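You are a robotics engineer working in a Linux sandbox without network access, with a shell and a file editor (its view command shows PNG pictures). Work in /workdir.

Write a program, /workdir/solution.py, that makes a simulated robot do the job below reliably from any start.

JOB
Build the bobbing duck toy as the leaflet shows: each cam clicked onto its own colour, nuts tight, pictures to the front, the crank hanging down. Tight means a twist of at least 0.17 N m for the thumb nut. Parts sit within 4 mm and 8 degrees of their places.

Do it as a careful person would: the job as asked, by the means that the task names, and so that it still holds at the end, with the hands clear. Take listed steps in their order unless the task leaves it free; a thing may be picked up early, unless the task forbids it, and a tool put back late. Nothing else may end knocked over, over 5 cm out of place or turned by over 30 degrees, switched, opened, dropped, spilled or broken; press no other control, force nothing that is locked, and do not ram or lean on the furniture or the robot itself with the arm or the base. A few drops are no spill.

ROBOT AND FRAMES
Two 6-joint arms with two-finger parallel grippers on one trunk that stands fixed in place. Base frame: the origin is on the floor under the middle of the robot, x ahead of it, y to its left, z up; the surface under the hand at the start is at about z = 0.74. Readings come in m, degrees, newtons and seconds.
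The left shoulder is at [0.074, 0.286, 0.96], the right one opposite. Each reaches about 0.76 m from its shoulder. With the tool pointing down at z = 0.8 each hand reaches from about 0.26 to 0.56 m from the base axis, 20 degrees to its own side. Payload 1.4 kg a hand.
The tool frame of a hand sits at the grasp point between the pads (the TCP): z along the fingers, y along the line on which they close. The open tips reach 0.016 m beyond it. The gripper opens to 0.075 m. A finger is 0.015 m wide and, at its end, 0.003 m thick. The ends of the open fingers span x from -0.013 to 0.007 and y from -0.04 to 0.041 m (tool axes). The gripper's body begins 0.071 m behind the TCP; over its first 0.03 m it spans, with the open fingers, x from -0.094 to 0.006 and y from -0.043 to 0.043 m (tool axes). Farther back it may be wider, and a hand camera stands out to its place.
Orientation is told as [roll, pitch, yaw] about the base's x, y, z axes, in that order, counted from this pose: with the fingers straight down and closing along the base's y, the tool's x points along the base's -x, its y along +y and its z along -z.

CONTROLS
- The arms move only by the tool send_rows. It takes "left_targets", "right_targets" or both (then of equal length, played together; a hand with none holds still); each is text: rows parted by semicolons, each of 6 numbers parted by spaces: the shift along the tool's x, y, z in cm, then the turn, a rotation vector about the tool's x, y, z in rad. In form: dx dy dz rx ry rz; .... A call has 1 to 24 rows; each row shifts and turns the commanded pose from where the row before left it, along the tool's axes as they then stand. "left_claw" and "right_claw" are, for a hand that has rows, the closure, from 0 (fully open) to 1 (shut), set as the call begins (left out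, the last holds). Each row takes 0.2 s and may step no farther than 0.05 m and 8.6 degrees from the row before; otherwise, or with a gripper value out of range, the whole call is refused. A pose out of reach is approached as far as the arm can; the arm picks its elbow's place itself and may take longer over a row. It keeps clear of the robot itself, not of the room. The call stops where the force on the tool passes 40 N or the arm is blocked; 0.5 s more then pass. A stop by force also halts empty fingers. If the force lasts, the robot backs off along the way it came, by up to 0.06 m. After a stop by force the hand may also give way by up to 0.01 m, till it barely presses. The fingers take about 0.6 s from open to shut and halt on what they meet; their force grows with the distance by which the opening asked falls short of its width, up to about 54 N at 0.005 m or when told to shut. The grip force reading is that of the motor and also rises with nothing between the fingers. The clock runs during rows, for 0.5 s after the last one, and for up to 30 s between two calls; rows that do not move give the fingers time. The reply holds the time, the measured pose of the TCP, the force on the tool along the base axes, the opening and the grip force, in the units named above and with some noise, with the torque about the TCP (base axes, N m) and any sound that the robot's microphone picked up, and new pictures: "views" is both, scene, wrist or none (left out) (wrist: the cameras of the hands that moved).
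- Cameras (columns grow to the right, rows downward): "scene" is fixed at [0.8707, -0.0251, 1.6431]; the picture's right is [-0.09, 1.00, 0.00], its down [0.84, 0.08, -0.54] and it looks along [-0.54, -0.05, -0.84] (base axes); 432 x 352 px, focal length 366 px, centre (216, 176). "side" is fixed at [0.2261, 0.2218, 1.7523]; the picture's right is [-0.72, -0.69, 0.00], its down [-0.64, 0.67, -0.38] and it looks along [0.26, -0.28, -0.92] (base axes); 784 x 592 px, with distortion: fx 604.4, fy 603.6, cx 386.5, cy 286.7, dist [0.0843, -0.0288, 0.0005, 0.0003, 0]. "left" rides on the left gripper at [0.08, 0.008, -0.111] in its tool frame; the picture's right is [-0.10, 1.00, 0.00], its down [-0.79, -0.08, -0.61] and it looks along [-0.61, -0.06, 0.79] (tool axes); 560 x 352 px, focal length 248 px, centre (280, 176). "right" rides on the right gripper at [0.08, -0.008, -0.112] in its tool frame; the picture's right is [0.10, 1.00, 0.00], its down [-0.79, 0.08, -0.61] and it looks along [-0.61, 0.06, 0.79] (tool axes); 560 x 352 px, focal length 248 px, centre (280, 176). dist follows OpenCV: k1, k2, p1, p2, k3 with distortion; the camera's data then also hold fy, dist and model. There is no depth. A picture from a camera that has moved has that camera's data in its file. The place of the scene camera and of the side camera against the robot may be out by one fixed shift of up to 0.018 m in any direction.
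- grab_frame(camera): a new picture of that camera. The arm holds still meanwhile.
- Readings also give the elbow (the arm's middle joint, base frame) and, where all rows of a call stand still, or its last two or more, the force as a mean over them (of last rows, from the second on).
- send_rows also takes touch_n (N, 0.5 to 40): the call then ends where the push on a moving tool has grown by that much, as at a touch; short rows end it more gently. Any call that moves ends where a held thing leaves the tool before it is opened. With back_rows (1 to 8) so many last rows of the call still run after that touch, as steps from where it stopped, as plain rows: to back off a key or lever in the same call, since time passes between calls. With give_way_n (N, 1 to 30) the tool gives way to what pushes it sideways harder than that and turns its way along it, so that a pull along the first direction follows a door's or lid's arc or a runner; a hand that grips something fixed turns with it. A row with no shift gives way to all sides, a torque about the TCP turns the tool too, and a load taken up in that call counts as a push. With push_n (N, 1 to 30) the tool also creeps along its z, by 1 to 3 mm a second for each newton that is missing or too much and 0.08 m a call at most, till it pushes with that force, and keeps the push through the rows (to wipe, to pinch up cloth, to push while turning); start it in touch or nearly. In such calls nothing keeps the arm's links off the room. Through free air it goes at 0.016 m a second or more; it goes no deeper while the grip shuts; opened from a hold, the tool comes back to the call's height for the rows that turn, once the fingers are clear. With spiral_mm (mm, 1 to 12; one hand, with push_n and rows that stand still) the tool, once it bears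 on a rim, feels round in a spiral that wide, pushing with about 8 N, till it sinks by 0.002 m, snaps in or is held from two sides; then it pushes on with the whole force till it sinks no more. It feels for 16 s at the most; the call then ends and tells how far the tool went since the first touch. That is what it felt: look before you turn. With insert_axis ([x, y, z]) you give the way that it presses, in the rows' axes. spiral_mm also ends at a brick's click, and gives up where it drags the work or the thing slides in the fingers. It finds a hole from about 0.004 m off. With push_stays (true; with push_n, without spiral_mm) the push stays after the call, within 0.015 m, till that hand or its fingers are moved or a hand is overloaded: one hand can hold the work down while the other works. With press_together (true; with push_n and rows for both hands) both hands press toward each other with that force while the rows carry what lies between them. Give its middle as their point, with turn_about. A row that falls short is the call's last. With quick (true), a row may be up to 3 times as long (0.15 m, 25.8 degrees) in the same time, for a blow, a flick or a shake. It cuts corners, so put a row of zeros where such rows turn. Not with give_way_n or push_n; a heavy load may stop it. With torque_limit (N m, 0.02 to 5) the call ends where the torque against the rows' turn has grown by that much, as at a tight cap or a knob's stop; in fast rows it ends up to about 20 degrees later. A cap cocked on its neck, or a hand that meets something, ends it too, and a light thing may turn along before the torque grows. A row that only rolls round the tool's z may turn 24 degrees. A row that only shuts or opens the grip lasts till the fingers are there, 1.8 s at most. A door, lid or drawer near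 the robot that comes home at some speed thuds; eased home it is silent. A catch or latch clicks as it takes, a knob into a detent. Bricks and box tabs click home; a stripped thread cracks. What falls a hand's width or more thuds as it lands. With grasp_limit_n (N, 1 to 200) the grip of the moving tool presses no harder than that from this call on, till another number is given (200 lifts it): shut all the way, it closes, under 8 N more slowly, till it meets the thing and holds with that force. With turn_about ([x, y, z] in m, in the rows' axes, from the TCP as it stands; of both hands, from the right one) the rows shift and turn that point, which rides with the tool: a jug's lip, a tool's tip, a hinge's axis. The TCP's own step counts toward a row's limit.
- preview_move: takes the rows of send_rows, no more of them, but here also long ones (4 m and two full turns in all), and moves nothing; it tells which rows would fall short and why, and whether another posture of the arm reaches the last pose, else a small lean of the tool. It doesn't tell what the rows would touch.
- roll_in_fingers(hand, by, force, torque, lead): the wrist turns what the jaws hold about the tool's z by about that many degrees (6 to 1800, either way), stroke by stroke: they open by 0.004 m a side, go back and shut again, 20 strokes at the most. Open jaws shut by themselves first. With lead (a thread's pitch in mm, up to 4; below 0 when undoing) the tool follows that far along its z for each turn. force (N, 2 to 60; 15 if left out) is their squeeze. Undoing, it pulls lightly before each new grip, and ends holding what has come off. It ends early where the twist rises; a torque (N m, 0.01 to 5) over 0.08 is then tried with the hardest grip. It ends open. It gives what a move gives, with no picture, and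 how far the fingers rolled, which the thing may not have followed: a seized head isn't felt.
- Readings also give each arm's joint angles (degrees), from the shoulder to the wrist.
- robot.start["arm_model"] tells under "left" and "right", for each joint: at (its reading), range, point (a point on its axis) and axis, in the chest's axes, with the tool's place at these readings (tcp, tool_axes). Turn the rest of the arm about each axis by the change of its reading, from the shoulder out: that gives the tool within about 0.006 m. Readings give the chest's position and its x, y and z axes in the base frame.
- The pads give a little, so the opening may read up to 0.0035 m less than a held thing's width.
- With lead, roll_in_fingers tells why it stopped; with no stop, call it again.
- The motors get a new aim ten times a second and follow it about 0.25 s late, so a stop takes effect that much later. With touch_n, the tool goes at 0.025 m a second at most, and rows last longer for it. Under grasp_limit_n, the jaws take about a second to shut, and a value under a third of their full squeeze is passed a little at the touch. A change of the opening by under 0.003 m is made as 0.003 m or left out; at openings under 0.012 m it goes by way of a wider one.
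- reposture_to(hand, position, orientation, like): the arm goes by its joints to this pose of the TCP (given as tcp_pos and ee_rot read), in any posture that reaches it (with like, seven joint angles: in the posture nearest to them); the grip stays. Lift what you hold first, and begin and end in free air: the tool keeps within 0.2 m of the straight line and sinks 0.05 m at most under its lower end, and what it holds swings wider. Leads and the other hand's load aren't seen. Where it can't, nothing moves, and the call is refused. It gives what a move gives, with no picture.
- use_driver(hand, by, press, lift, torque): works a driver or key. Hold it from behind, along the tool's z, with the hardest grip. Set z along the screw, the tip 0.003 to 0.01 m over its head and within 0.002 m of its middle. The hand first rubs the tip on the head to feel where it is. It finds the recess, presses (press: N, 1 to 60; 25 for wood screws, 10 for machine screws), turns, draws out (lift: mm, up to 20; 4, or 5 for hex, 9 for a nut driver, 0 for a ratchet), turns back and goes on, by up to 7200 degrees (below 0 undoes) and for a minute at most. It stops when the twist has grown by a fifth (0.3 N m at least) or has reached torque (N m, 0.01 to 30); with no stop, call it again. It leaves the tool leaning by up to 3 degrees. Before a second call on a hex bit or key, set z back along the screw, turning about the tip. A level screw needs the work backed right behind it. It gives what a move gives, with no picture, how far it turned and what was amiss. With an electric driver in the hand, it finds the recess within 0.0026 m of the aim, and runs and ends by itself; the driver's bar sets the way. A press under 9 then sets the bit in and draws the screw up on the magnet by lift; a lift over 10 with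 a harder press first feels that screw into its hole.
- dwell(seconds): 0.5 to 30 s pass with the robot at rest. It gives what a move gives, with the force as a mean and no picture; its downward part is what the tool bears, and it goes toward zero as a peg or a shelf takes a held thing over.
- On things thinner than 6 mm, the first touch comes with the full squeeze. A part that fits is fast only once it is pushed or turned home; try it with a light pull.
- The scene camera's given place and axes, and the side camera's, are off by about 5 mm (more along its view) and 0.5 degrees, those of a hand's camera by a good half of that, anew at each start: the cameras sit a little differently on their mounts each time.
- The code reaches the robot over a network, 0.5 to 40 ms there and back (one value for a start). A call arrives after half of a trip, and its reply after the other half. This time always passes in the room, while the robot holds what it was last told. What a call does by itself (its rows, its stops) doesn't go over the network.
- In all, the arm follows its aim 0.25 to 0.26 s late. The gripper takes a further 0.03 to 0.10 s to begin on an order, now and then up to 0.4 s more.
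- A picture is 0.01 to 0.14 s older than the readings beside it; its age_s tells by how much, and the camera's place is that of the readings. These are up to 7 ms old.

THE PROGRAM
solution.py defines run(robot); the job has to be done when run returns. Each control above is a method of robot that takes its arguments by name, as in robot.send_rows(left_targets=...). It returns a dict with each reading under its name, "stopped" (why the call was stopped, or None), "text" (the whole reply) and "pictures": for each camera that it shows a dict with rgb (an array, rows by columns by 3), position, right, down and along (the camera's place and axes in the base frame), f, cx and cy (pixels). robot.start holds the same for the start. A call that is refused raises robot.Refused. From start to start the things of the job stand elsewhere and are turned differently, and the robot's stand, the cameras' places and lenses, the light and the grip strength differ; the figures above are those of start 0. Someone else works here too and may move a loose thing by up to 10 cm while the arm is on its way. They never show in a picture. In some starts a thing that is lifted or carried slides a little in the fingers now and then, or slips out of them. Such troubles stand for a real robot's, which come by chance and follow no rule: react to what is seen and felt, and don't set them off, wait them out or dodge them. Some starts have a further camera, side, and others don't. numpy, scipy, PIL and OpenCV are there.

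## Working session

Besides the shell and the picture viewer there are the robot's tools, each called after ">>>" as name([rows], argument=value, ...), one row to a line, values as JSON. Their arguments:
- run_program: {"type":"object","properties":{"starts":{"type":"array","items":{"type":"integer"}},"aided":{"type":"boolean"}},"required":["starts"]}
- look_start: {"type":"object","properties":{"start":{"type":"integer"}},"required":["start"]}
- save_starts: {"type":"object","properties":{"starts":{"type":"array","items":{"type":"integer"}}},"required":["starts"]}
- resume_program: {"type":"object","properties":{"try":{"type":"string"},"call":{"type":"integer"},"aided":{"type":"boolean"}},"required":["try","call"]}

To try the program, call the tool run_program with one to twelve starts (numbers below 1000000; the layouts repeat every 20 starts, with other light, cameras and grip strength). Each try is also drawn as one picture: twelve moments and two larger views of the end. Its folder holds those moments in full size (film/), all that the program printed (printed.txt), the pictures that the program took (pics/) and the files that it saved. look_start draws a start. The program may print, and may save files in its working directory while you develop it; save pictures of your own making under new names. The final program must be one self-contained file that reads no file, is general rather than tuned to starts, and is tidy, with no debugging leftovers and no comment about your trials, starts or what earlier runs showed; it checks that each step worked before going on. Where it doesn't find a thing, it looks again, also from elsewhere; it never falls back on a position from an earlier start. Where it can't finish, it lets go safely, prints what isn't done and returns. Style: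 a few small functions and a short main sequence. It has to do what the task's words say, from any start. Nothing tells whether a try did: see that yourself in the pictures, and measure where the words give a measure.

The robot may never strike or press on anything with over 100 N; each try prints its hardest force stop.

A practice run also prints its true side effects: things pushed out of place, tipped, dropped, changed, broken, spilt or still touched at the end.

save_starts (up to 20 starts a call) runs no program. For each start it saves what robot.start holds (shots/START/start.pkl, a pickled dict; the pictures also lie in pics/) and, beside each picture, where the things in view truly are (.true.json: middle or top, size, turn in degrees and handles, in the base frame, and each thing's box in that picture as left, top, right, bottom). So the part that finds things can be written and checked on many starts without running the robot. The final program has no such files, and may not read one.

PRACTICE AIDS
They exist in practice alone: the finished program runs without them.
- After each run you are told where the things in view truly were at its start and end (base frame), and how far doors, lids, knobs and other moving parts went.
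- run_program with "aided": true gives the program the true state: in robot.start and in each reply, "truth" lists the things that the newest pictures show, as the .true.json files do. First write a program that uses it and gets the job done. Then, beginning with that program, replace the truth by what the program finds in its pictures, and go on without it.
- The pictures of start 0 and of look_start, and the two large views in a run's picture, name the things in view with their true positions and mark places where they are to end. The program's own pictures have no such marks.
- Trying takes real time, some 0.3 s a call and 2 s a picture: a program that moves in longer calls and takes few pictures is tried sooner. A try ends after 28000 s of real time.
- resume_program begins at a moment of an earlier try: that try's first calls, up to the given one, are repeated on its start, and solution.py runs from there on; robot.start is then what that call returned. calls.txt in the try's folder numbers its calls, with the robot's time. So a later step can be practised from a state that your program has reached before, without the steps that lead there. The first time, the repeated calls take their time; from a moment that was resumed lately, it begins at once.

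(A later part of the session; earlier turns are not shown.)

View /workdir/shots/0/pics/000_side.png

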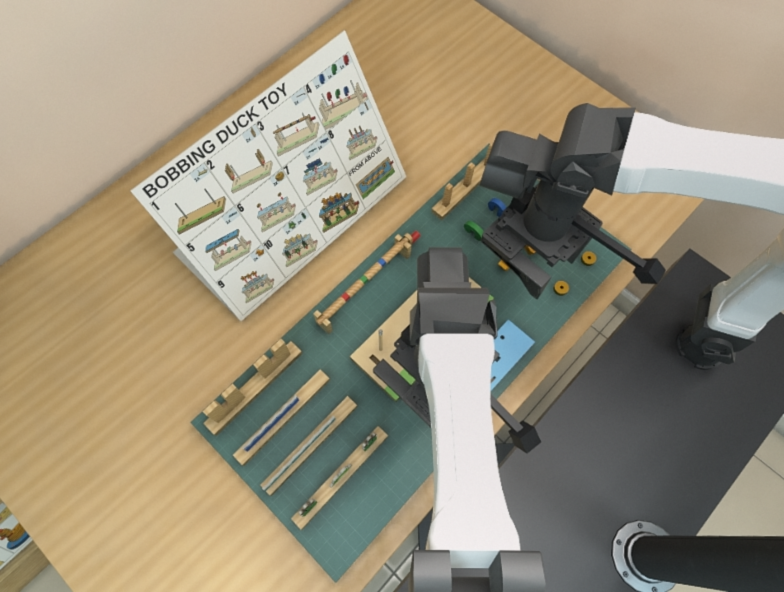

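```bash
cd /workdir; mkdir -p tmp; cat > tmp/mont.py <<'E'
import sys,cv2,numpy as np
def mont(files,out,cols,scale=1.0,crop=None,label=True):
    ims=[]
    for f in files:
        im=cv2.imread(f)
        if im is None: continue
        if crop: im=im[crop[1]:crop[3],crop[0]:crop[2]]
        im=cv2.resize(im,None,fx=scale,fy=scale,interpolation=cv2.INTER_CUBIC if scale>1 else cv2.INTER_AREA)
        if label: cv2.putText(im,f[-34:],(3,12),cv2.FONT_HERSHEY_SIMPLEX,0.4,(255,0,255),1)
        ims.append(im)
    h=max(i.shape[0] for i in ims); w=max(i.shape[1] for i in ims)
    rows=(len(ims)+cols-1)//cols
    M=np.zeros((rows*h,cols*w,3),np.uint8)
    for k,i in enumerate(ims):
        M[(k//cols)*h:(k//cols)*h+i.shape[0],(k%cols)*w:(k%cols)*w+i.shape[1]]=i
    cv2.imwrite(out,M)
if __name__=='__main__':
    import argparse
    p=argparse.ArgumentParser(); p.add_argument('out'); p.add_argument('cols',type=int); p.add_argument('scale',type=float); p.add_argument('files',nargs='+'); p.add_argument('--crop',type=int,nargs=4)
    a=p.parse_args(); mont(a.files,a.out,a.cols,a.scale,a.crop)
E
python3 tmp/mont.py tmp/m.png 4 1 $(for i in $(seq 0 19); do echo shots/$i/pics/000_scene.png; done)
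python3 - <<'E'
import json,glob,pickle
for s in range(20):
    th={}
    for f in glob.glob(f'/workdir/shots/{s}/pics/*.true.json'):
        for t in json.load(open(f))['things']:
            th[(t['name'],tuple(t['centre']))]=t
    d=pickle.load(open(f'/workdir/shots/{s}/start.pkl','rb'))
    print(s,d['left_tcp_pos'],d['right_tcp_pos'],d['chest position'], list(d['pictures']))
    print('   ', '; '.join(f"{k[0]} {k[1]} {t['yaw']}" for k,t in sorted(th.items())))
E
```

```text
0 [0.2701, 0.0428, 0.9703] [0.2828, -0.1769, 0.9945] [-0.0001, 0.0001, 0.9601] ['scene', 'right', 'left', 'side']
    blue wave crest (0.464, 0.23, 0.772) -90.0; bulrush (0.329, 0.145, 0.793) -90.0; bulrush (0.329, 0.275, 0.793) -90.0; card frog (0.329, 0.21, 0.774) -90.0; crankshaft (0.529, -0.061, 0.778) -90.0; pond deck (0.274, -0.06, 0.757) -90.0; push rod (0.534, -0.39, 0.789) -90.0; push rod (0.534, -0.33, 0.789) -90.0; push rod (0.534, -0.27, 0.789) -90.0; red cam (0.459, -0.395, 0.765) -90.0; rod duck (0.368, -0.314, 0.765) 160.0; rod duck (0.374, -0.403, 0.765) -90.0; rod duck (0.374, -0.259, 0.765) -90.0; side cheek (0.534, 0.16, 0.792) -90.0; side cheek (0.534, 0.26, 0.792) -90.0; teal wave crest (0.399, 0.23, 0.767) -90.0
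1 [0.341, 0.1984, 0.9705] [0.3073, -0.123, 1.0017] [0.0001, 0.0002, 0.96] ['scene', 'right', 'left', 'side']
    blue wave crest (0.464, 0.33, 0.772) -90.0; bulrush (0.329, 0.245, 0.793) -90.0; bulrush (0.329, 0.375, 0.793) -90.0; card frog (0.329, 0.31, 0.774) -90.0; crankshaft (0.529, 0.039, 0.778) -90.0; pond deck (0.274, 0.04, 0.757) -90.0; push rod (0.534, -0.29, 0.789) -90.0; push rod (0.534, -0.23, 0.789) -90.0; push rod (0.534, -0.17, 0.789) -90.0; red cam (0.459, -0.295, 0.765) -90.0; rod duck (0.36, -0.292, 0.765) 6.0; rod duck (0.368, -0.175, 0.765) -112.0; rod duck (0.391, -0.231, 0.765) 156.0; side cheek (0.534, 0.26, 0.792) -90.0; side cheek (0.534, 0.36, 0.792) -90.0; teal wave crest (0.399, 0.33, 0.767) -90.0
2 [0.2638, 0.068, 0.9705] [0.2551, -0.4779, 0.9689] [-0.0, -0.0002, 0.9602] ['scene', 'right', 'left', 'side']
    blue wave crest (0.464, 0.28, 0.772) -90.0; bulrush (0.329, 0.195, 0.793) -90.0; bulrush (0.329, 0.325, 0.793) -90.0; card frog (0.329, 0.26, 0.774) -90.0; crankshaft (0.529, -0.011, 0.778) -90.0; pond deck (0.274, -0.01, 0.757) -90.0; push rod (0.534, -0.34, 0.789) -90.0; push rod (0.534, -0.28, 0.789) -90.0; push rod (0.534, -0.22, 0.789) -90.0; red cam (0.459, -0.345, 0.765) -90.0; rod duck (0.374, -0.353, 0.765) -90.0; rod duck (0.374, -0.209, 0.765) -90.0; rod duck (0.38, -0.272, 0.765) -108.0; side cheek (0.534, 0.21, 0.792) -90.0; side cheek (0.534, 0.31, 0.792) -90.0; teal wave crest (0.399, 0.28, 0.767) -90.0
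3 [0.3611, 0.2296, 0.97] [0.265, -0.0585, 0.9703] [-0.0, -0.0, 0.9602] ['scene', 'right', 'left', 'side']
    blue wave crest (0.414, 0.38, 0.772) -90.0; bulrush (0.279, 0.295, 0.793) -90.0; bulrush (0.279, 0.425, 0.793) -90.0; card frog (0.279, 0.36, 0.774) -90.0; crankshaft (0.479, 0.09, 0.778) -90.0; pond deck (0.224, 0.09, 0.757) -90.0; push rod (0.484, -0.24, 0.789) -90.0; push rod (0.484, -0.18, 0.789) -90.0; push rod (0.484, -0.12, 0.789) -90.0; red cam (0.409, -0.245, 0.765) -90.0; rod duck (0.314, -0.243, 0.765) 145.0; rod duck (0.324, -0.109, 0.765) -90.0; rod duck (0.341, -0.182, 0.765) -36.0; side cheek (0.484, 0.31, 0.792) -90.0; side cheek (0.484, 0.41, 0.792) -90.0; teal wave crest (0.349, 0.38, 0.767) -90.0
4 [0.2664, 0.0596, 0.9707] [0.3099, -0.2444, 0.97] [0.0001, -0.0001, 0.9601] ['scene', 'right', 'left', 'side']
    blue wave crest (0.414, 0.23, 0.772) -90.0; bulrush (0.279, 0.145, 0.793) -90.0; bulrush (0.279, 0.275, 0.793) -90.0; card frog (0.279, 0.21, 0.774) -90.0; crankshaft (0.479, -0.06, 0.778) -90.0; pond deck (0.224, -0.06, 0.757) -90.0; push rod (0.484, -0.39, 0.789) -90.0; push rod (0.484, -0.33, 0.789) -90.0; push rod (0.484, -0.27, 0.789) -90.0; red cam (0.409, -0.395, 0.765) -90.0; rod duck (0.304, -0.331, 0.765) -90.0; rod duck (0.324, -0.403, 0.765) -90.0; rod duck (0.324, -0.259, 0.765) -90.0; side cheek (0.484, 0.16, 0.792) -90.0; side cheek (0.484, 0.26, 0.792) -90.0; teal wave crest (0.349, 0.23, 0.767) -90.0
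5 [0.3217, 0.0945, 0.9698] [0.2701, -0.1949, 1.0259] [-0.0002, 0.0, 0.96] ['scene', 'right', 'left', 'side']
    blue wave crest (0.414, 0.23, 0.772) -90.0; bulrush (0.279, 0.145, 0.793) -90.0; bulrush (0.279, 0.275, 0.793) -90.0; card frog (0.279, 0.21, 0.774) -90.0; crankshaft (0.479, -0.061, 0.778) -90.0; pond deck (0.224, -0.06, 0.757) -90.0; push rod (0.484, -0.39, 0.789) -90.0; push rod (0.484, -0.33, 0.789) -90.0; push rod (0.484, -0.27, 0.789) -90.0; red cam (0.409, -0.395, 0.765) -90.0; rod duck (0.313, -0.318, 0.765) 20.0; rod duck (0.324, -0.403, 0.765) -90.0; rod duck (0.324, -0.259, 0.765) -90.0; side cheek (0.484, 0.16, 0.792) -90.0; side cheek (0.484, 0.26, 0.792) -90.0; teal wave crest (0.349, 0.23, 0.767) -90.0
6 [0.2624, 0.08, 1.0224] [0.3379, -0.2053, 0.9703] [0.0001, -0.0001, 0.9598] ['scene', 'right', 'left', 'side']
    blue wave crest (0.464, 0.23, 0.772) -90.0; bulrush (0.329, 0.145, 0.793) -90.0; bulrush (0.329, 0.275, 0.793) -90.0; card frog (0.329, 0.21, 0.774) -90.0; crankshaft (0.529, -0.061, 0.778) -90.0; pond deck (0.274, -0.06, 0.757) -90.0; push rod (0.534, -0.39, 0.789) -90.0; push rod (0.534, -0.33, 0.789) -90.0; push rod (0.534, -0.27, 0.789) -90.0; red cam (0.459, -0.395, 0.765) -90.0; rod duck (0.354, -0.331, 0.765) -90.0; rod duck (0.374, -0.403, 0.765) -90.0; rod duck (0.374, -0.259, 0.765) -90.0; side cheek (0.534, 0.16, 0.792) -90.0; side cheek (0.534, 0.26, 0.792) -90.0; teal wave crest (0.399, 0.23, 0.767) -90.0
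7 [0.2679, 0.0567, 0.9704] [0.3242, -0.2957, 1.0294] [0.0, -0.0001, 0.96] ['scene', 'right', 'left', 'side']
    blue wave crest (0.414, 0.18, 0.772) -90.0; bulrush (0.279, 0.095, 0.793) -90.0; bulrush (0.279, 0.225, 0.793) -90.0; card frog (0.279, 0.16, 0.774) -90.0; crankshaft (0.479, -0.111, 0.778) -90.0; pond deck (0.224, -0.11, 0.757) -90.0; push rod (0.484, -0.44, 0.789) -90.0; push rod (0.484, -0.38, 0.789) -90.0; push rod (0.484, -0.32, 0.789) -90.0; red cam (0.409, -0.445, 0.765) -90.0; rod duck (0.309, -0.3, 0.765) -67.0; rod duck (0.324, -0.453, 0.765) -90.0; rod duck (0.332, -0.368, 0.765) -90.0; side cheek (0.484, 0.11, 0.792) -90.0; side cheek (0.484, 0.21, 0.792) -90.0; teal wave crest (0.349, 0.18, 0.767) -90.0
8 [0.2697, 0.0488, 0.9706] [0.3204, -0.2318, 0.9948] [0.0001, 0.0, 0.9601] ['scene', 'right', 'left', 'side']
    blue wave crest (0.464, 0.23, 0.772) -90.0; bulrush (0.329, 0.145, 0.793) -90.0; bulrush (0.329, 0.275, 0.793) -90.0; card frog (0.329, 0.21, 0.774) -90.0; crankshaft (0.529, -0.061, 0.778) -90.0; pond deck (0.274, -0.06, 0.757) -90.0; push rod (0.534, -0.39, 0.789) -90.0; push rod (0.534, -0.33, 0.789) -90.0; push rod (0.534, -0.27, 0.789) -90.0; red cam (0.459, -0.395, 0.765) -90.0; rod duck (0.354, -0.331, 0.765) -90.0; rod duck (0.374, -0.403, 0.765) -90.0; rod duck (0.374, -0.259, 0.765) -90.0; side cheek (0.534, 0.16, 0.792) -90.0; side cheek (0.534, 0.26, 0.792) -90.0; teal wave crest (0.399, 0.23, 0.767) -90.0
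9 [0.2487, 0.1099, 1.0206] [0.2913, -0.1619, 0.9955] [-0.0, -0.0002, 0.9601] ['scene', 'right', 'left', 'side']
    blue wave crest (0.414, 0.28, 0.772) -90.0; bulrush (0.279, 0.195, 0.793) -90.0; bulrush (0.279, 0.325, 0.793) -90.0; card frog (0.279, 0.26, 0.774) -90.0; crankshaft (0.479, -0.011, 0.778) -90.0; pond deck (0.224, -0.01, 0.757) -90.0; push rod (0.484, -0.34, 0.789) -90.0; push rod (0.484, -0.28, 0.789) -90.0; push rod (0.484, -0.22, 0.789) -90.0; red cam (0.409, -0.345, 0.765) -90.0; rod duck (0.304, -0.281, 0.765) -90.0; rod duck (0.324, -0.353, 0.765) -90.0; rod duck (0.324, -0.209, 0.765) -90.0; side cheek (0.484, 0.21, 0.792) -90.0; side cheek (0.484, 0.31, 0.792) -90.0; teal wave crest (0.349, 0.28, 0.767) -90.0
10 [0.2651, 0.0612, 1.0057] [0.2384, -0.4924, 0.9692] [-0.0001, -0.0, 0.96] ['scene', 'right', 'left', 'side']
    blue wave crest (0.514, 0.23, 0.772) -90.0; bulrush (0.379, 0.145, 0.793) -90.0; bulrush (0.379, 0.275, 0.793) -90.0; card frog (0.379, 0.21, 0.774) -90.0; crankshaft (0.579, -0.061, 0.778) -90.0; pond deck (0.324, -0.06, 0.757) -90.0; push rod (0.584, -0.39, 0.789) -90.0; push rod (0.584, -0.33, 0.789) -90.0; push rod (0.584, -0.27, 0.789) -90.0; red cam (0.509, -0.395, 0.765) -90.0; rod duck (0.424, -0.403, 0.765) -90.0; rod duck (0.426, -0.313, 0.765) 103.0; rod duck (0.427, -0.246, 0.765) 71.0; side cheek (0.584, 0.16, 0.792) -90.0; side cheek (0.584, 0.26, 0.792) -90.0; teal wave crest (0.449, 0.23, 0.767) -90.0
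11 [0.2537, 0.1056, 1.0265] [0.2891, -0.1655, 1.0117] [0.0, -0.0001, 0.96] ['scene', 'right', 'left', 'side']
    blue wave crest (0.414, 0.28, 0.772) -90.0; bulrush (0.279, 0.195, 0.793) -90.0; bulrush (0.279, 0.325, 0.793) -90.0; card frog (0.279, 0.26, 0.774) -90.0; crankshaft (0.479, -0.011, 0.778) -90.0; pond deck (0.224, -0.01, 0.757) -90.0; push rod (0.484, -0.34, 0.789) -90.0; push rod (0.484, -0.28, 0.789) -90.0; push rod (0.484, -0.22, 0.789) -90.0; red cam (0.409, -0.345, 0.765) -90.0; rod duck (0.304, -0.281, 0.765) -90.0; rod duck (0.324, -0.209, 0.765) -90.0; rod duck (0.327, -0.366, 0.765) -104.0; side cheek (0.484, 0.21, 0.792) -90.0; side cheek (0.484, 0.31, 0.792) -90.0; teal wave crest (0.349, 0.28, 0.767) -90.0
12 [0.2741, 0.0631, 1.0151] [0.3288, -0.2174, 0.97] [0.0, 0.0001, 0.9598] ['scene', 'right', 'left', 'side']
    blue wave crest (0.414, 0.23, 0.772) -90.0; bulrush (0.279, 0.145, 0.793) -90.0; bulrush (0.279, 0.275, 0.793) -90.0; card frog (0.279, 0.21, 0.774) -90.0; crankshaft (0.479, -0.061, 0.778) -90.0; pond deck (0.224, -0.06, 0.757) -90.0; push rod (0.484, -0.39, 0.789) -90.0; push rod (0.484, -0.33, 0.789) -90.0; push rod (0.484, -0.27, 0.789) -90.0; red cam (0.402, -0.409, 0.754) 160.0; rod duck (0.304, -0.331, 0.765) -90.0; rod duck (0.324, -0.403, 0.765) -90.0; rod duck (0.324, -0.259, 0.765) -90.0; side cheek (0.484, 0.16, 0.792) -90.0; side cheek (0.484, 0.26, 0.792) -90.0; teal wave crest (0.349, 0.23, 0.767) -90.0
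13 [0.3107, 0.1129, 0.9708] [0.3105, -0.1205, 0.9708] [0.0001, 0.0, 0.96] ['scene', 'right', 'left', 'side']
    blue wave crest (0.464, 0.28, 0.772) -90.0; bulrush (0.329, 0.195, 0.793) -90.0; bulrush (0.329, 0.325, 0.793) -90.0; card frog (0.329, 0.26, 0.774) -90.0; crankshaft (0.529, -0.011, 0.778) -90.0; pond deck (0.274, -0.01, 0.757) -90.0; push rod (0.534, -0.34, 0.789) -90.0; push rod (0.534, -0.28, 0.789) -90.0; push rod (0.534, -0.22, 0.789) -90.0; red cam (0.459, -0.345, 0.765) -90.0; rod duck (0.338, -0.298, 0.765) -134.0; rod duck (0.374, -0.353, 0.765) -90.0; rod duck (0.374, -0.209, 0.765) -90.0; side cheek (0.534, 0.21, 0.792) -90.0; side cheek (0.534, 0.31, 0.792) -90.0; teal wave crest (0.399, 0.28, 0.767) -90.0
14 [0.3169, 0.1019, 0.9708] [0.3201, -0.23, 1.021] [0.0001, -0.0001, 0.9599] ['scene', 'right', 'left', 'side']
    blue wave crest (0.414, 0.23, 0.772) -90.0; bulrush (0.279, 0.145, 0.793) -90.0; bulrush (0.279, 0.275, 0.793) -90.0; card frog (0.279, 0.21, 0.774) -90.0; crankshaft (0.479, -0.061, 0.778) -90.0; pond deck (0.224, -0.06, 0.757) -90.0; push rod (0.484, -0.39, 0.789) -90.0; push rod (0.484, -0.33, 0.789) -90.0; push rod (0.484, -0.27, 0.789) -90.0; red cam (0.423, -0.409, 0.754) -70.0; rod duck (0.324, -0.403, 0.765) -90.0; rod duck (0.324, -0.259, 0.765) -90.0; rod duck (0.326, -0.335, 0.765) -135.0; side cheek (0.484, 0.16, 0.792) -90.0; side cheek (0.484, 0.26, 0.792) -90.0; teal wave crest (0.349, 0.23, 0.767) -90.0
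15 [0.2652, 0.0706, 0.9707] [0.2554, -0.4729, 0.967] [-0.0, -0.0001, 0.9599] ['scene', 'right', 'left', 'side']
    blue wave crest (0.514, 0.28, 0.772) -90.0; bulrush (0.379, 0.195, 0.793) -90.0; bulrush (0.379, 0.325, 0.793) -90.0; card frog (0.379, 0.26, 0.774) -90.0; crankshaft (0.579, -0.011, 0.778) -90.0; pond deck (0.324, -0.01, 0.757) -90.0; push rod (0.584, -0.34, 0.789) -90.0; push rod (0.584, -0.28, 0.789) -90.0; push rod (0.584, -0.22, 0.789) -90.0; red cam (0.509, -0.345, 0.765) -90.0; rod duck (0.404, -0.281, 0.765) -90.0; rod duck (0.434, -0.224, 0.765) -66.0; rod duck (0.435, -0.345, 0.765) 105.0; side cheek (0.584, 0.21, 0.792) -90.0; side cheek (0.584, 0.31, 0.792) -90.0; teal wave crest (0.449, 0.28, 0.767) -90.0
16 [0.3023, 0.1389, 1.0168] [0.3183, -0.1042, 0.9705] [0.0, 0.0002, 0.9601] ['scene', 'right', 'left', 'side']
    blue wave crest (0.414, 0.33, 0.772) -90.0; bulrush (0.279, 0.245, 0.793) -90.0; bulrush (0.279, 0.375, 0.793) -90.0; card frog (0.279, 0.31, 0.774) -90.0; crankshaft (0.479, 0.04, 0.778) -90.0; pond deck (0.224, 0.04, 0.757) -90.0; push rod (0.484, -0.29, 0.789) -90.0; push rod (0.484, -0.23, 0.789) -90.0; push rod (0.484, -0.17, 0.789) -90.0; red cam (0.409, -0.295, 0.765) -90.0; rod duck (0.323, -0.245, 0.765) 39.0; rod duck (0.324, -0.303, 0.765) -90.0; rod duck (0.324, -0.159, 0.765) -90.0; side cheek (0.484, 0.26, 0.792) -90.0; side cheek (0.484, 0.36, 0.792) -90.0; teal wave crest (0.349, 0.33, 0.767) -90.0
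17 [0.3103, 0.1193, 0.9709] [0.2957, -0.154, 0.9945] [-0.0001, 0.0, 0.9601] ['scene', 'right', 'left', 'side']
    blue wave crest (0.414, 0.28, 0.772) -90.0; bulrush (0.279, 0.195, 0.793) -90.0; bulrush (0.279, 0.325, 0.793) -90.0; card frog (0.279, 0.26, 0.774) -90.0; crankshaft (0.479, -0.011, 0.778) -90.0; pond deck (0.224, -0.01, 0.757) -90.0; push rod (0.484, -0.34, 0.789) -90.0; push rod (0.484, -0.28, 0.789) -90.0; push rod (0.484, -0.22, 0.789) -90.0; red cam (0.409, -0.345, 0.765) -90.0; rod duck (0.324, -0.353, 0.765) -90.0; rod duck (0.324, -0.293, 0.765) -13.0; rod duck (0.324, -0.209, 0.765) -90.0; side cheek (0.484, 0.21, 0.792) -90.0; side cheek (0.484, 0.31, 0.792) -90.0; teal wave crest (0.349, 0.28, 0.767) -90.0
18 [0.3181, 0.0921, 0.9721] [0.3418, -0.1964, 0.97] [-0.0, 0.0, 0.96] ['scene', 'right', 'left', 'side']
    blue wave crest (0.464, 0.28, 0.772) -90.0; bulrush (0.329, 0.195, 0.793) -90.0; bulrush (0.329, 0.325, 0.793) -90.0; card frog (0.329, 0.26, 0.774) -90.0; crankshaft (0.529, -0.011, 0.778) -90.0; pond deck (0.274, -0.01, 0.757) -90.0; push rod (0.534, -0.34, 0.789) -90.0; push rod (0.534, -0.28, 0.789) -90.0; push rod (0.534, -0.22, 0.789) -90.0; red cam (0.475, -0.363, 0.754) -130.0; rod duck (0.334, -0.288, 0.765) 25.0; rod duck (0.374, -0.353, 0.765) -90.0; rod duck (0.374, -0.209, 0.765) -90.0; side cheek (0.534, 0.21, 0.792) -90.0; side cheek (0.534, 0.31, 0.792) -90.0; teal wave crest (0.399, 0.28, 0.767) -90.0
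19 [0.2708, 0.0414, 0.9706] [0.2834, -0.1772, 1.0255] [0.0001, -0.0001, 0.96] ['scene', 'right', 'left', 'side']
    blue wave crest (0.414, 0.23, 0.772) -90.0; bulrush (0.279, 0.145, 0.793) -90.0; bulrush (0.279, 0.275, 0.793) -90.0; card frog (0.279, 0.21, 0.774) -90.0; crankshaft (0.479, -0.061, 0.778) -90.0; pond deck (0.224, -0.06, 0.757) -90.0; push rod (0.484, -0.39, 0.789) -90.0; push rod (0.484, -0.33, 0.789) -90.0; push rod (0.484, -0.27, 0.789) -90.0; red cam (0.409, -0.395, 0.765) -90.0; rod duck (0.312, -0.26, 0.765) -42.0; rod duck (0.324, -0.403, 0.765) -90.0; rod duck (0.33, -0.325, 0.765) -168.0; side cheek (0.484, 0.16, 0.792) -90.0; side cheek (0.484, 0.26, 0.792) -90.0; teal wave crest (0.349, 0.23, 0.767) -90.0
```

View /workdir/tmp/m.png

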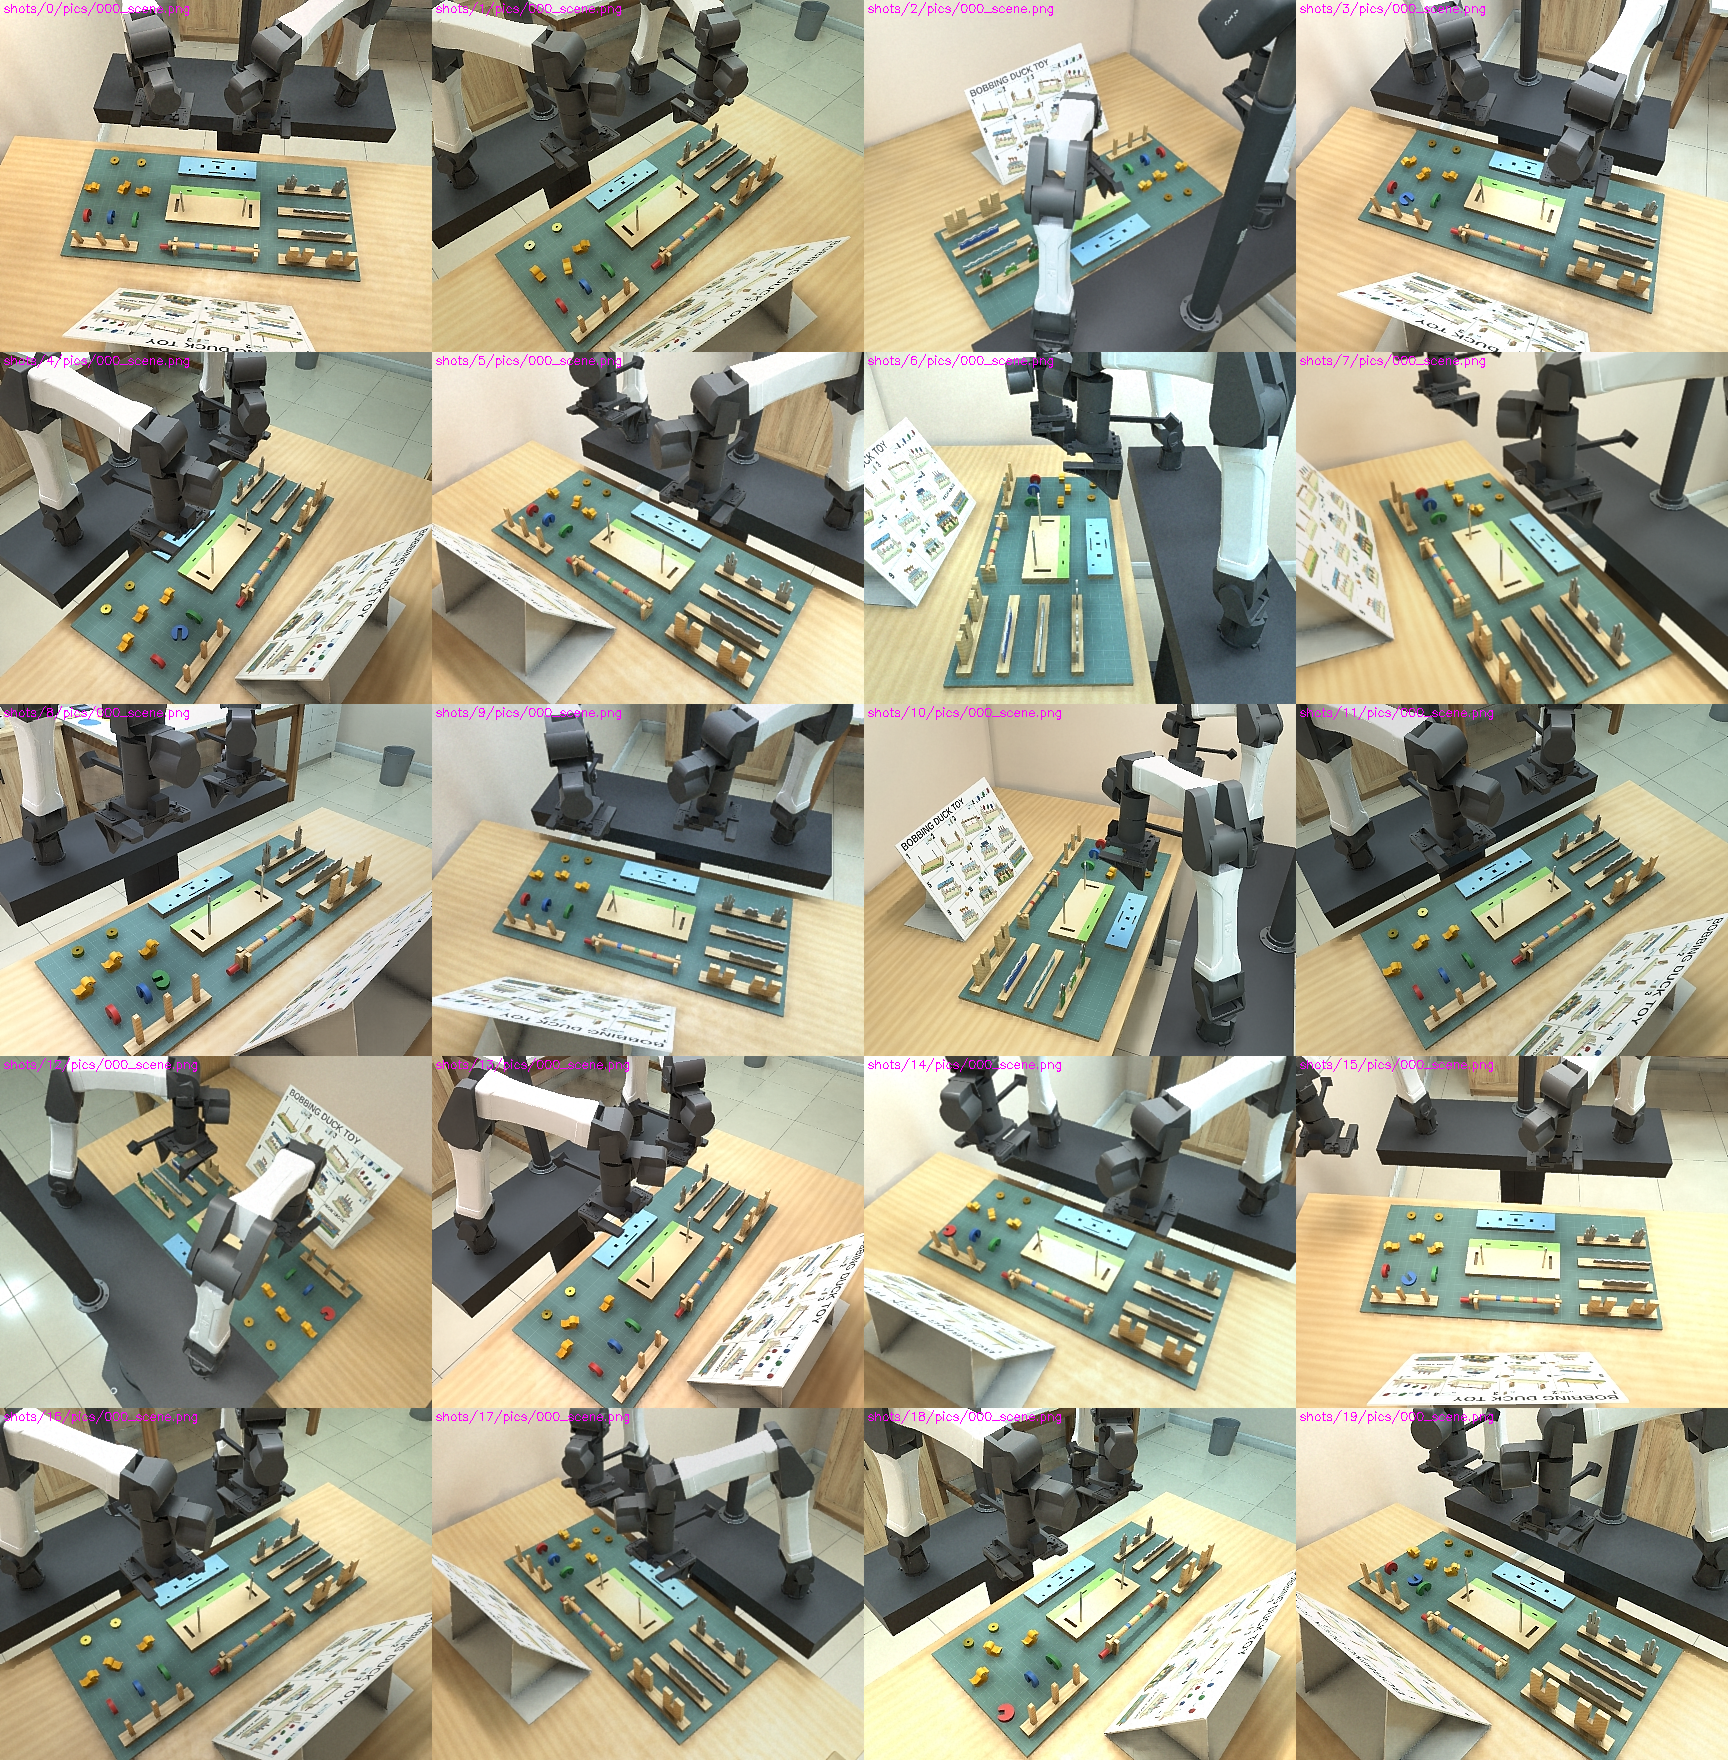

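```bash
cd /workdir; cat > solution.py <<'E'
import numpy as np, pickle, os, sys
from scipy.spatial.transform import Rotation as Rot
R0=np.diag([-1.,1,-1])
def rpy2R(rpy): return Rot.from_euler('xyz',rpy,degrees=True).as_matrix()@R0
class Arm:
    def __init__(s,robot,h):
        s.r=robot; s.h=h; s.last=robot.start
        s.p=np.array(robot.start[h+'_tcp_pos']); s.R=rpy2R(robot.start[h+'_ee_rot'])
    def go(s,p,R,step=0.03,ang=7,**kw):
        p=np.array(p,float)
        rv=Rot.from_matrix(s.R.T@R).as_rotvec()
        n=int(max(1,np.ceil(np.linalg.norm(p-s.p)/step),np.ceil(np.degrees(np.linalg.norm(rv))/ang)))
        rows=[];Rc=s.R.copy();d=(p-s.p)/n
        for i in range(n):
            rows.append(' '.join('%.5f'%v for v in list(Rc.T@d*100)+list(rv/n)))
            Rc=Rc@Rot.from_rotvec(rv/n).as_matrix()
        while rows:
            s.last=s.r.send_rows(**{s.h+'_targets':';'.join(rows[:24])},**kw); rows=rows[24:]
        s.p=p;s.R=R
        print(s.h,'cmd',p,'got',s.last[s.h+'_tcp_pos'],s.last[s.h+'_ee_rot'],s.last['stopped'],s.last[s.h+'_joint angles'])
        return s.last
def run(robot):
    print(os.getcwd(), os.listdir('.'), sys.version)
    print([m for m in dir(robot) if not m.startswith('_')])
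    print(robot.start.keys())
    for t in robot.start.get('truth',[]): print(t)
    L=Arm(robot,'left');R=Arm(robot,'right')
    L.go([0.3,0.35,1.0],rpy2R([0,0,0]))
    print(L.last['text'])
    for p,rpy in [([0.45,-0.06,0.98],[0,0,0]),([0.55,-0.06,1.0],[0,-10,0]),([0.6,-0.06,0.95],[0,-10,0]),([0.6,-0.16,0.9],[0,-10,0])]:
        R.go(p,rpy2R(rpy))
        g=robot.grab_frame(camera='right')
    print(g.keys()); print(g['text'])
    for t in g.get('truth',[]): print(t)
    g=robot.grab_frame(camera='side')
    g=robot.grab_frame(camera='scene')
E
```

```text
(no output)
```

>>> run_program(starts=[0], aided=true)

```text
start 0: the program ran to its end; ended at 8 s after 11 calls; force stops 0; side effects: none; picture: runs/002_start0/film.png
truly, at the start (base frame, m): side cheek middle [0.534, 0.26, 0.792], turned -90.0 degrees; side cheek middle [0.534, 0.16, 0.792], turned -90.0 degrees; crankshaft middle [0.529, -0.061, 0.778], turned -90.0 degrees; pond deck middle [0.274, -0.06, 0.757], turned -90.0 degrees; push rod middle [0.534, -0.27, 0.789], turned -90.0 degrees; rod duck middle [0.374, -0.259, 0.765], turned -90.0 degrees; push rod middle [0.534, -0.33, 0.789], turned -90.0 degrees; rod duck middle [0.368, -0.314, 0.765], turned 160.0 degrees; push rod middle [0.534, -0.39, 0.789], turned -90.0 degrees; rod duck middle [0.374, -0.403, 0.765], turned -90.0 degrees; teal wave crest middle [0.399, 0.23, 0.767], turned -90.0 degrees; blue wave crest middle [0.464, 0.23, 0.772], turned -90.0 degrees; bulrush middle [0.329, 0.275, 0.793], turned -90.0 degrees; bulrush middle [0.329, 0.145, 0.793], turned -90.0 degrees; card frog middle [0.329, 0.21, 0.774], turned -90.0 degrees; red cam middle [0.459, -0.395, 0.765], turned -90.0 degrees
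truly, at the end (base frame, m): side cheek middle [0.534, 0.26, 0.792], turned -90.0 degrees; side cheek middle [0.534, 0.16, 0.792], turned -90.0 degrees; crankshaft middle [0.529, -0.061, 0.778], turned -90.0 degrees; pond deck middle [0.274, -0.06, 0.757], turned -90.0 degrees; push rod middle [0.534, -0.27, 0.789], turned -90.0 degrees; rod duck middle [0.374, -0.259, 0.765], turned -90.0 degrees; push rod middle [0.534, -0.33, 0.789], turned -90.0 degrees; rod duck middle [0.368, -0.314, 0.765], turned 160.0 degrees; push rod middle [0.534, -0.39, 0.789], turned -90.0 degrees; rod duck middle [0.374, -0.403, 0.765], turned -90.0 degrees; teal wave crest middle [0.399, 0.23, 0.767], turned -90.0 degrees; blue wave crest middle [0.464, 0.23, 0.772], turned -90.0 degrees; bulrush middle [0.329, 0.275, 0.793], turned -90.0 degrees; bulrush middle [0.329, 0.145, 0.793], turned -90.0 degrees; card frog middle [0.329, 0.21, 0.774], turned -90.0 degrees; red cam middle [0.459, -0.395, 0.765], turned -90.0 degrees
, -1.5, -0.1] None [25.3, 46.8, 0.0, 50.0, 81.6, 90.2, 25.5]
right cmd [ 0.6  -0.16  0.9 ] got [0.4358, -0.1987, 0.8722] [-0.1, -0.9, -0.2] None [13.7, 37.9, 0.0, 78.5, 62.8, 90.4, 13.9]
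dict_keys(['stopped', 'text', 'taken', 'truth', 'pictures'])
taken
{'name': 'side cheek', 'centre': [0.534, 0.26, 0.792], 'size': [0.058, 0.009, 0.083], 'yaw': -90.0, 'tilt': 0, 'foot_top_z': [0.751, 0.834]}
{'name': 'side cheek', 'centre': [0.534, 0.16, 0.792], 'size': [0.058, 0.009, 0.083], 'yaw': -90.0, 'tilt': 0, 'foot_top_z': [0.751, 0.834]}
{'name': 'crankshaft', 'centre': [0.529, -0.061, 0.778], 'size': [0.251, 0.016, 0.038], 'yaw': -90.0, 'tilt': 0, 'foot_top_z': [0.759, 0.797]}
{'name': 'pond deck', 'centre': [0.274, -0.06, 0.757], 'size': [0.224, 0.058, 0.016], 'yaw': -90.0, 'tilt': 0, 'foot_top_z': [0.749, 0.765]}
{'name': 'push rod', 'centre': [0.534, -0.27, 0.789], 'size': [0.01, 0.01, 0.078], 'yaw': -90.0, 'tilt': 0, 'foot_top_z': [0.75, 0.828]}
{'name': 'rod duck', 'centre': [0.374, -0.259, 0.765], 'size': [0.042, 0.017, 0.033], 'yaw': -90.0, 'tilt': 0, 'foot_top_z': [0.749, 0.782]}
{'name': 'push rod', 'centre': [0.534, -0.33, 0.789], 'size': [0.01, 0.01, 0.078], 'yaw': -90.0, 'tilt': 0, 'foot_top_z': [0.75, 0.828]}
{'name': 'rod duck', 'centre': [0.368, -0.314, 0.765], 'size': [0.042, 0.017, 0.033], 'yaw': 160.0, 'tilt': 0, 'foot_top_z': [0.749, 0.782]}
{'name': 'push rod', 'centre': [0.534, -0.39, 0.789], 'size': [0.01, 0.01, 0.078], 'yaw': -90.0, 'tilt': 0, 'foot_top_z': [0.75, 0.828]}
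{'name': 'rod duck', 'centre': [0.374, -0.403, 0.765], 'size': [0.042, 0.017, 0.033], 'yaw': -90.0, 'tilt': 0, 'foot_top_z': [0.749, 0.782]}
{'name': 'teal wave crest', 'centre': [0.399, 0.23, 0.767], 'size': [0.15, 0.004, 0.032], 'yaw': -90.0, 'tilt': 0, 'foot_top_z': [0.751, 0.783]}
{'name': 'blue wave crest', 'centre': [0.464, 0.23, 0.772], 'size': [0.112, 0.004, 0.043], 'yaw': -90.0, 'tilt': 0, 'foot_top_z': [0.751, 0.794]}
{'name': 'bulrush', 'centre': [0.329, 0.275, 0.793], 'size': [0.03, 0.004, 0.085], 'yaw': -90.0, 'tilt': 0, 'foot_top_z': [0.751, 0.836]}
{'name': 'bulrush', 'centre': [0.329, 0.145, 0.793], 'size': [0.03, 0.004, 0.085], 'yaw': -90.0, 'tilt': 0, 'foot_top_z': [0.751, 0.836]}
{'name': 'card frog', 'centre': [0.329, 0.21, 0.774], 'size': [0.046, 0.004, 0.046], 'yaw': -90.0, 'tilt': 0, 'foot_top_z': [0.751, 0.797]}
{'name': 'red cam', 'centre': [0.459, -0.395, 0.765], 'size': [0.01, 0.036, 0.032], 'yaw': -90.0, 'tilt': 0, 'foot_top_z': [0.749, 0.781]}
```

```bash
cd /workdir; ls -R runs | head -50; cat runs/002_start0/printed.txt | cut -c1-400 | grep -v "^{'name"; cat runs/002_start0/calls.txt | cut -c1-200
```

```text
runs:
002_start0

runs/002_start0:
calls.txt
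film
film.png
pics
printed.txt
solution.py

runs/002_start0/film:
00_0s.png
01_0s.png
02_5s.png
03_5s.png
04_5s.png
05_5s.png
06_8s.png
07_8s.png
08_8s.png
09_8s.png
10_8s.png
11_8s.png

runs/002_start0/pics:
000_left.json
000_left.png
000_right.json
000_right.png
000_scene.json
000_scene.png
000_side.json
000_side.png
003_right.json
003_right.png
006_right.json
006_right.png
008_right.json
008_right.png
010_right.json
010_right.png
011_side.json
011_side.png
012_scene.json
012_scene.png
/workdir/runs/002_start0 ['.link', 'solution.py', 'printed.txt', 'pics'] 3.13.15 (main, Aug  5 2026, 12:25:43) [GCC 15.3.0]
['Refused', 'start']
dict_keys(['stopped', 'text', 'time', 'left_tcp_pos', 'left_ee_rot', 'left_ft_force', 'left_wrist_torque', 'left_gripper_width', 'left_finger_force', 'left_joint angles', 'left_elbow', 'right_tcp_pos', 'right_ee_rot', 'right_ft_force', 'right_wrist_torque', 'right_gripper_width', 'right_finger_force', 'right_joint angles', 'right_elbow', 'chest position', 'chest axes', 'truth', 'pictures', 'arm_mo
left cmd [0.3  0.35 1.  ] got [0.2997, 0.3493, 0.9992] [0.6, -0.1, 0.3] None [-9.6, 3.4, 0.0, 96.8, 79.7, 90.6, -9.2]
time: 2.8
left_tcp_pos: [0.2997, 0.3493, 0.9992]
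left_ee_rot: [0.6, -0.1, 0.3]
left_ft_force: [-1.3, -0.5, -0.8]
left_wrist_torque: [0.04, 0.01, 0.06]
left_gripper_width: 0.0751
left_finger_force: 0.1
left_joint angles: [-9.6, 3.4, 0.0, 96.8, 79.7, 90.6, -9.2]
left_elbow: [0.0951, 0.3061, 1.2242]
right_tcp_pos: [0.2828, -0.1769, 0.9945]
right_ee_rot: [0.4, 0.1, 0.0]
right_ft_force: [-0.2, -1.2, -0.9]
right_wrist_torque: [0.02, -0.01, -0.05]
right_gripper_width: 0.0751
right_finger_force: 0.0
right_joint angles: [24.6, 4.7, 0.0, 96.4, 78.8, 89.6, 24.6]
right_elbow: [0.098, -0.2831, 1.2229]
left joints allow a turn about the tool's z of: [110.0, -130.0]
chest position: [-0.0001, 0.0001, 0.9601]
chest axes: [[1.0, 0.0, 0.0], [0.0, 1.0, 0.0], [0.0, 0.0, 1.0]]
right cmd [ 0.45 -0.06  0.98] got [0.3921, -0.101, 0.9837] [0.5, -0.5, 0.2] None [27.8, 36.2, 0.0, 55.8, 87.3, 89.8, 27.7]
right cmd [ 0.55 -0.06  1.  ] got [0.4018, -0.0982, 0.9848] [0.7, -1.8, 0.0] None [27.7, 37.7, 0.0, 52.9, 87.5, 90.2, 27.6]
right cmd [ 0.6  -0.06  0.95] got [0.4407, -0.0993, 0.9296] [0.5, -1.5, -0.1] None [25.3, 46.8, 0.0, 50.0, 81.6, 90.2, 25.5]
right cmd [ 0.6  -0.16  0.9 ] got [0.4358, -0.1987, 0.8722] [-0.1, -0.9, -0.2] None [13.7, 37.9, 0.0, 78.5, 62.8, 90.4, 13.9]
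dict_keys(['stopped', 'text', 'taken', 'truth', 'pictures'])
taken
1 2.8 s send_rows
2 4.3 s send_rows
3 4.4 s grab_frame
4 5.1 s send_rows
5 5.2 s grab_frame
6 6.3 s send_rows
7 6.4 s grab_frame
8 7.7 s send_rows
9 7.8 s grab_frame
10 7.8 s grab_frame
11 7.9 s grab_frame
```

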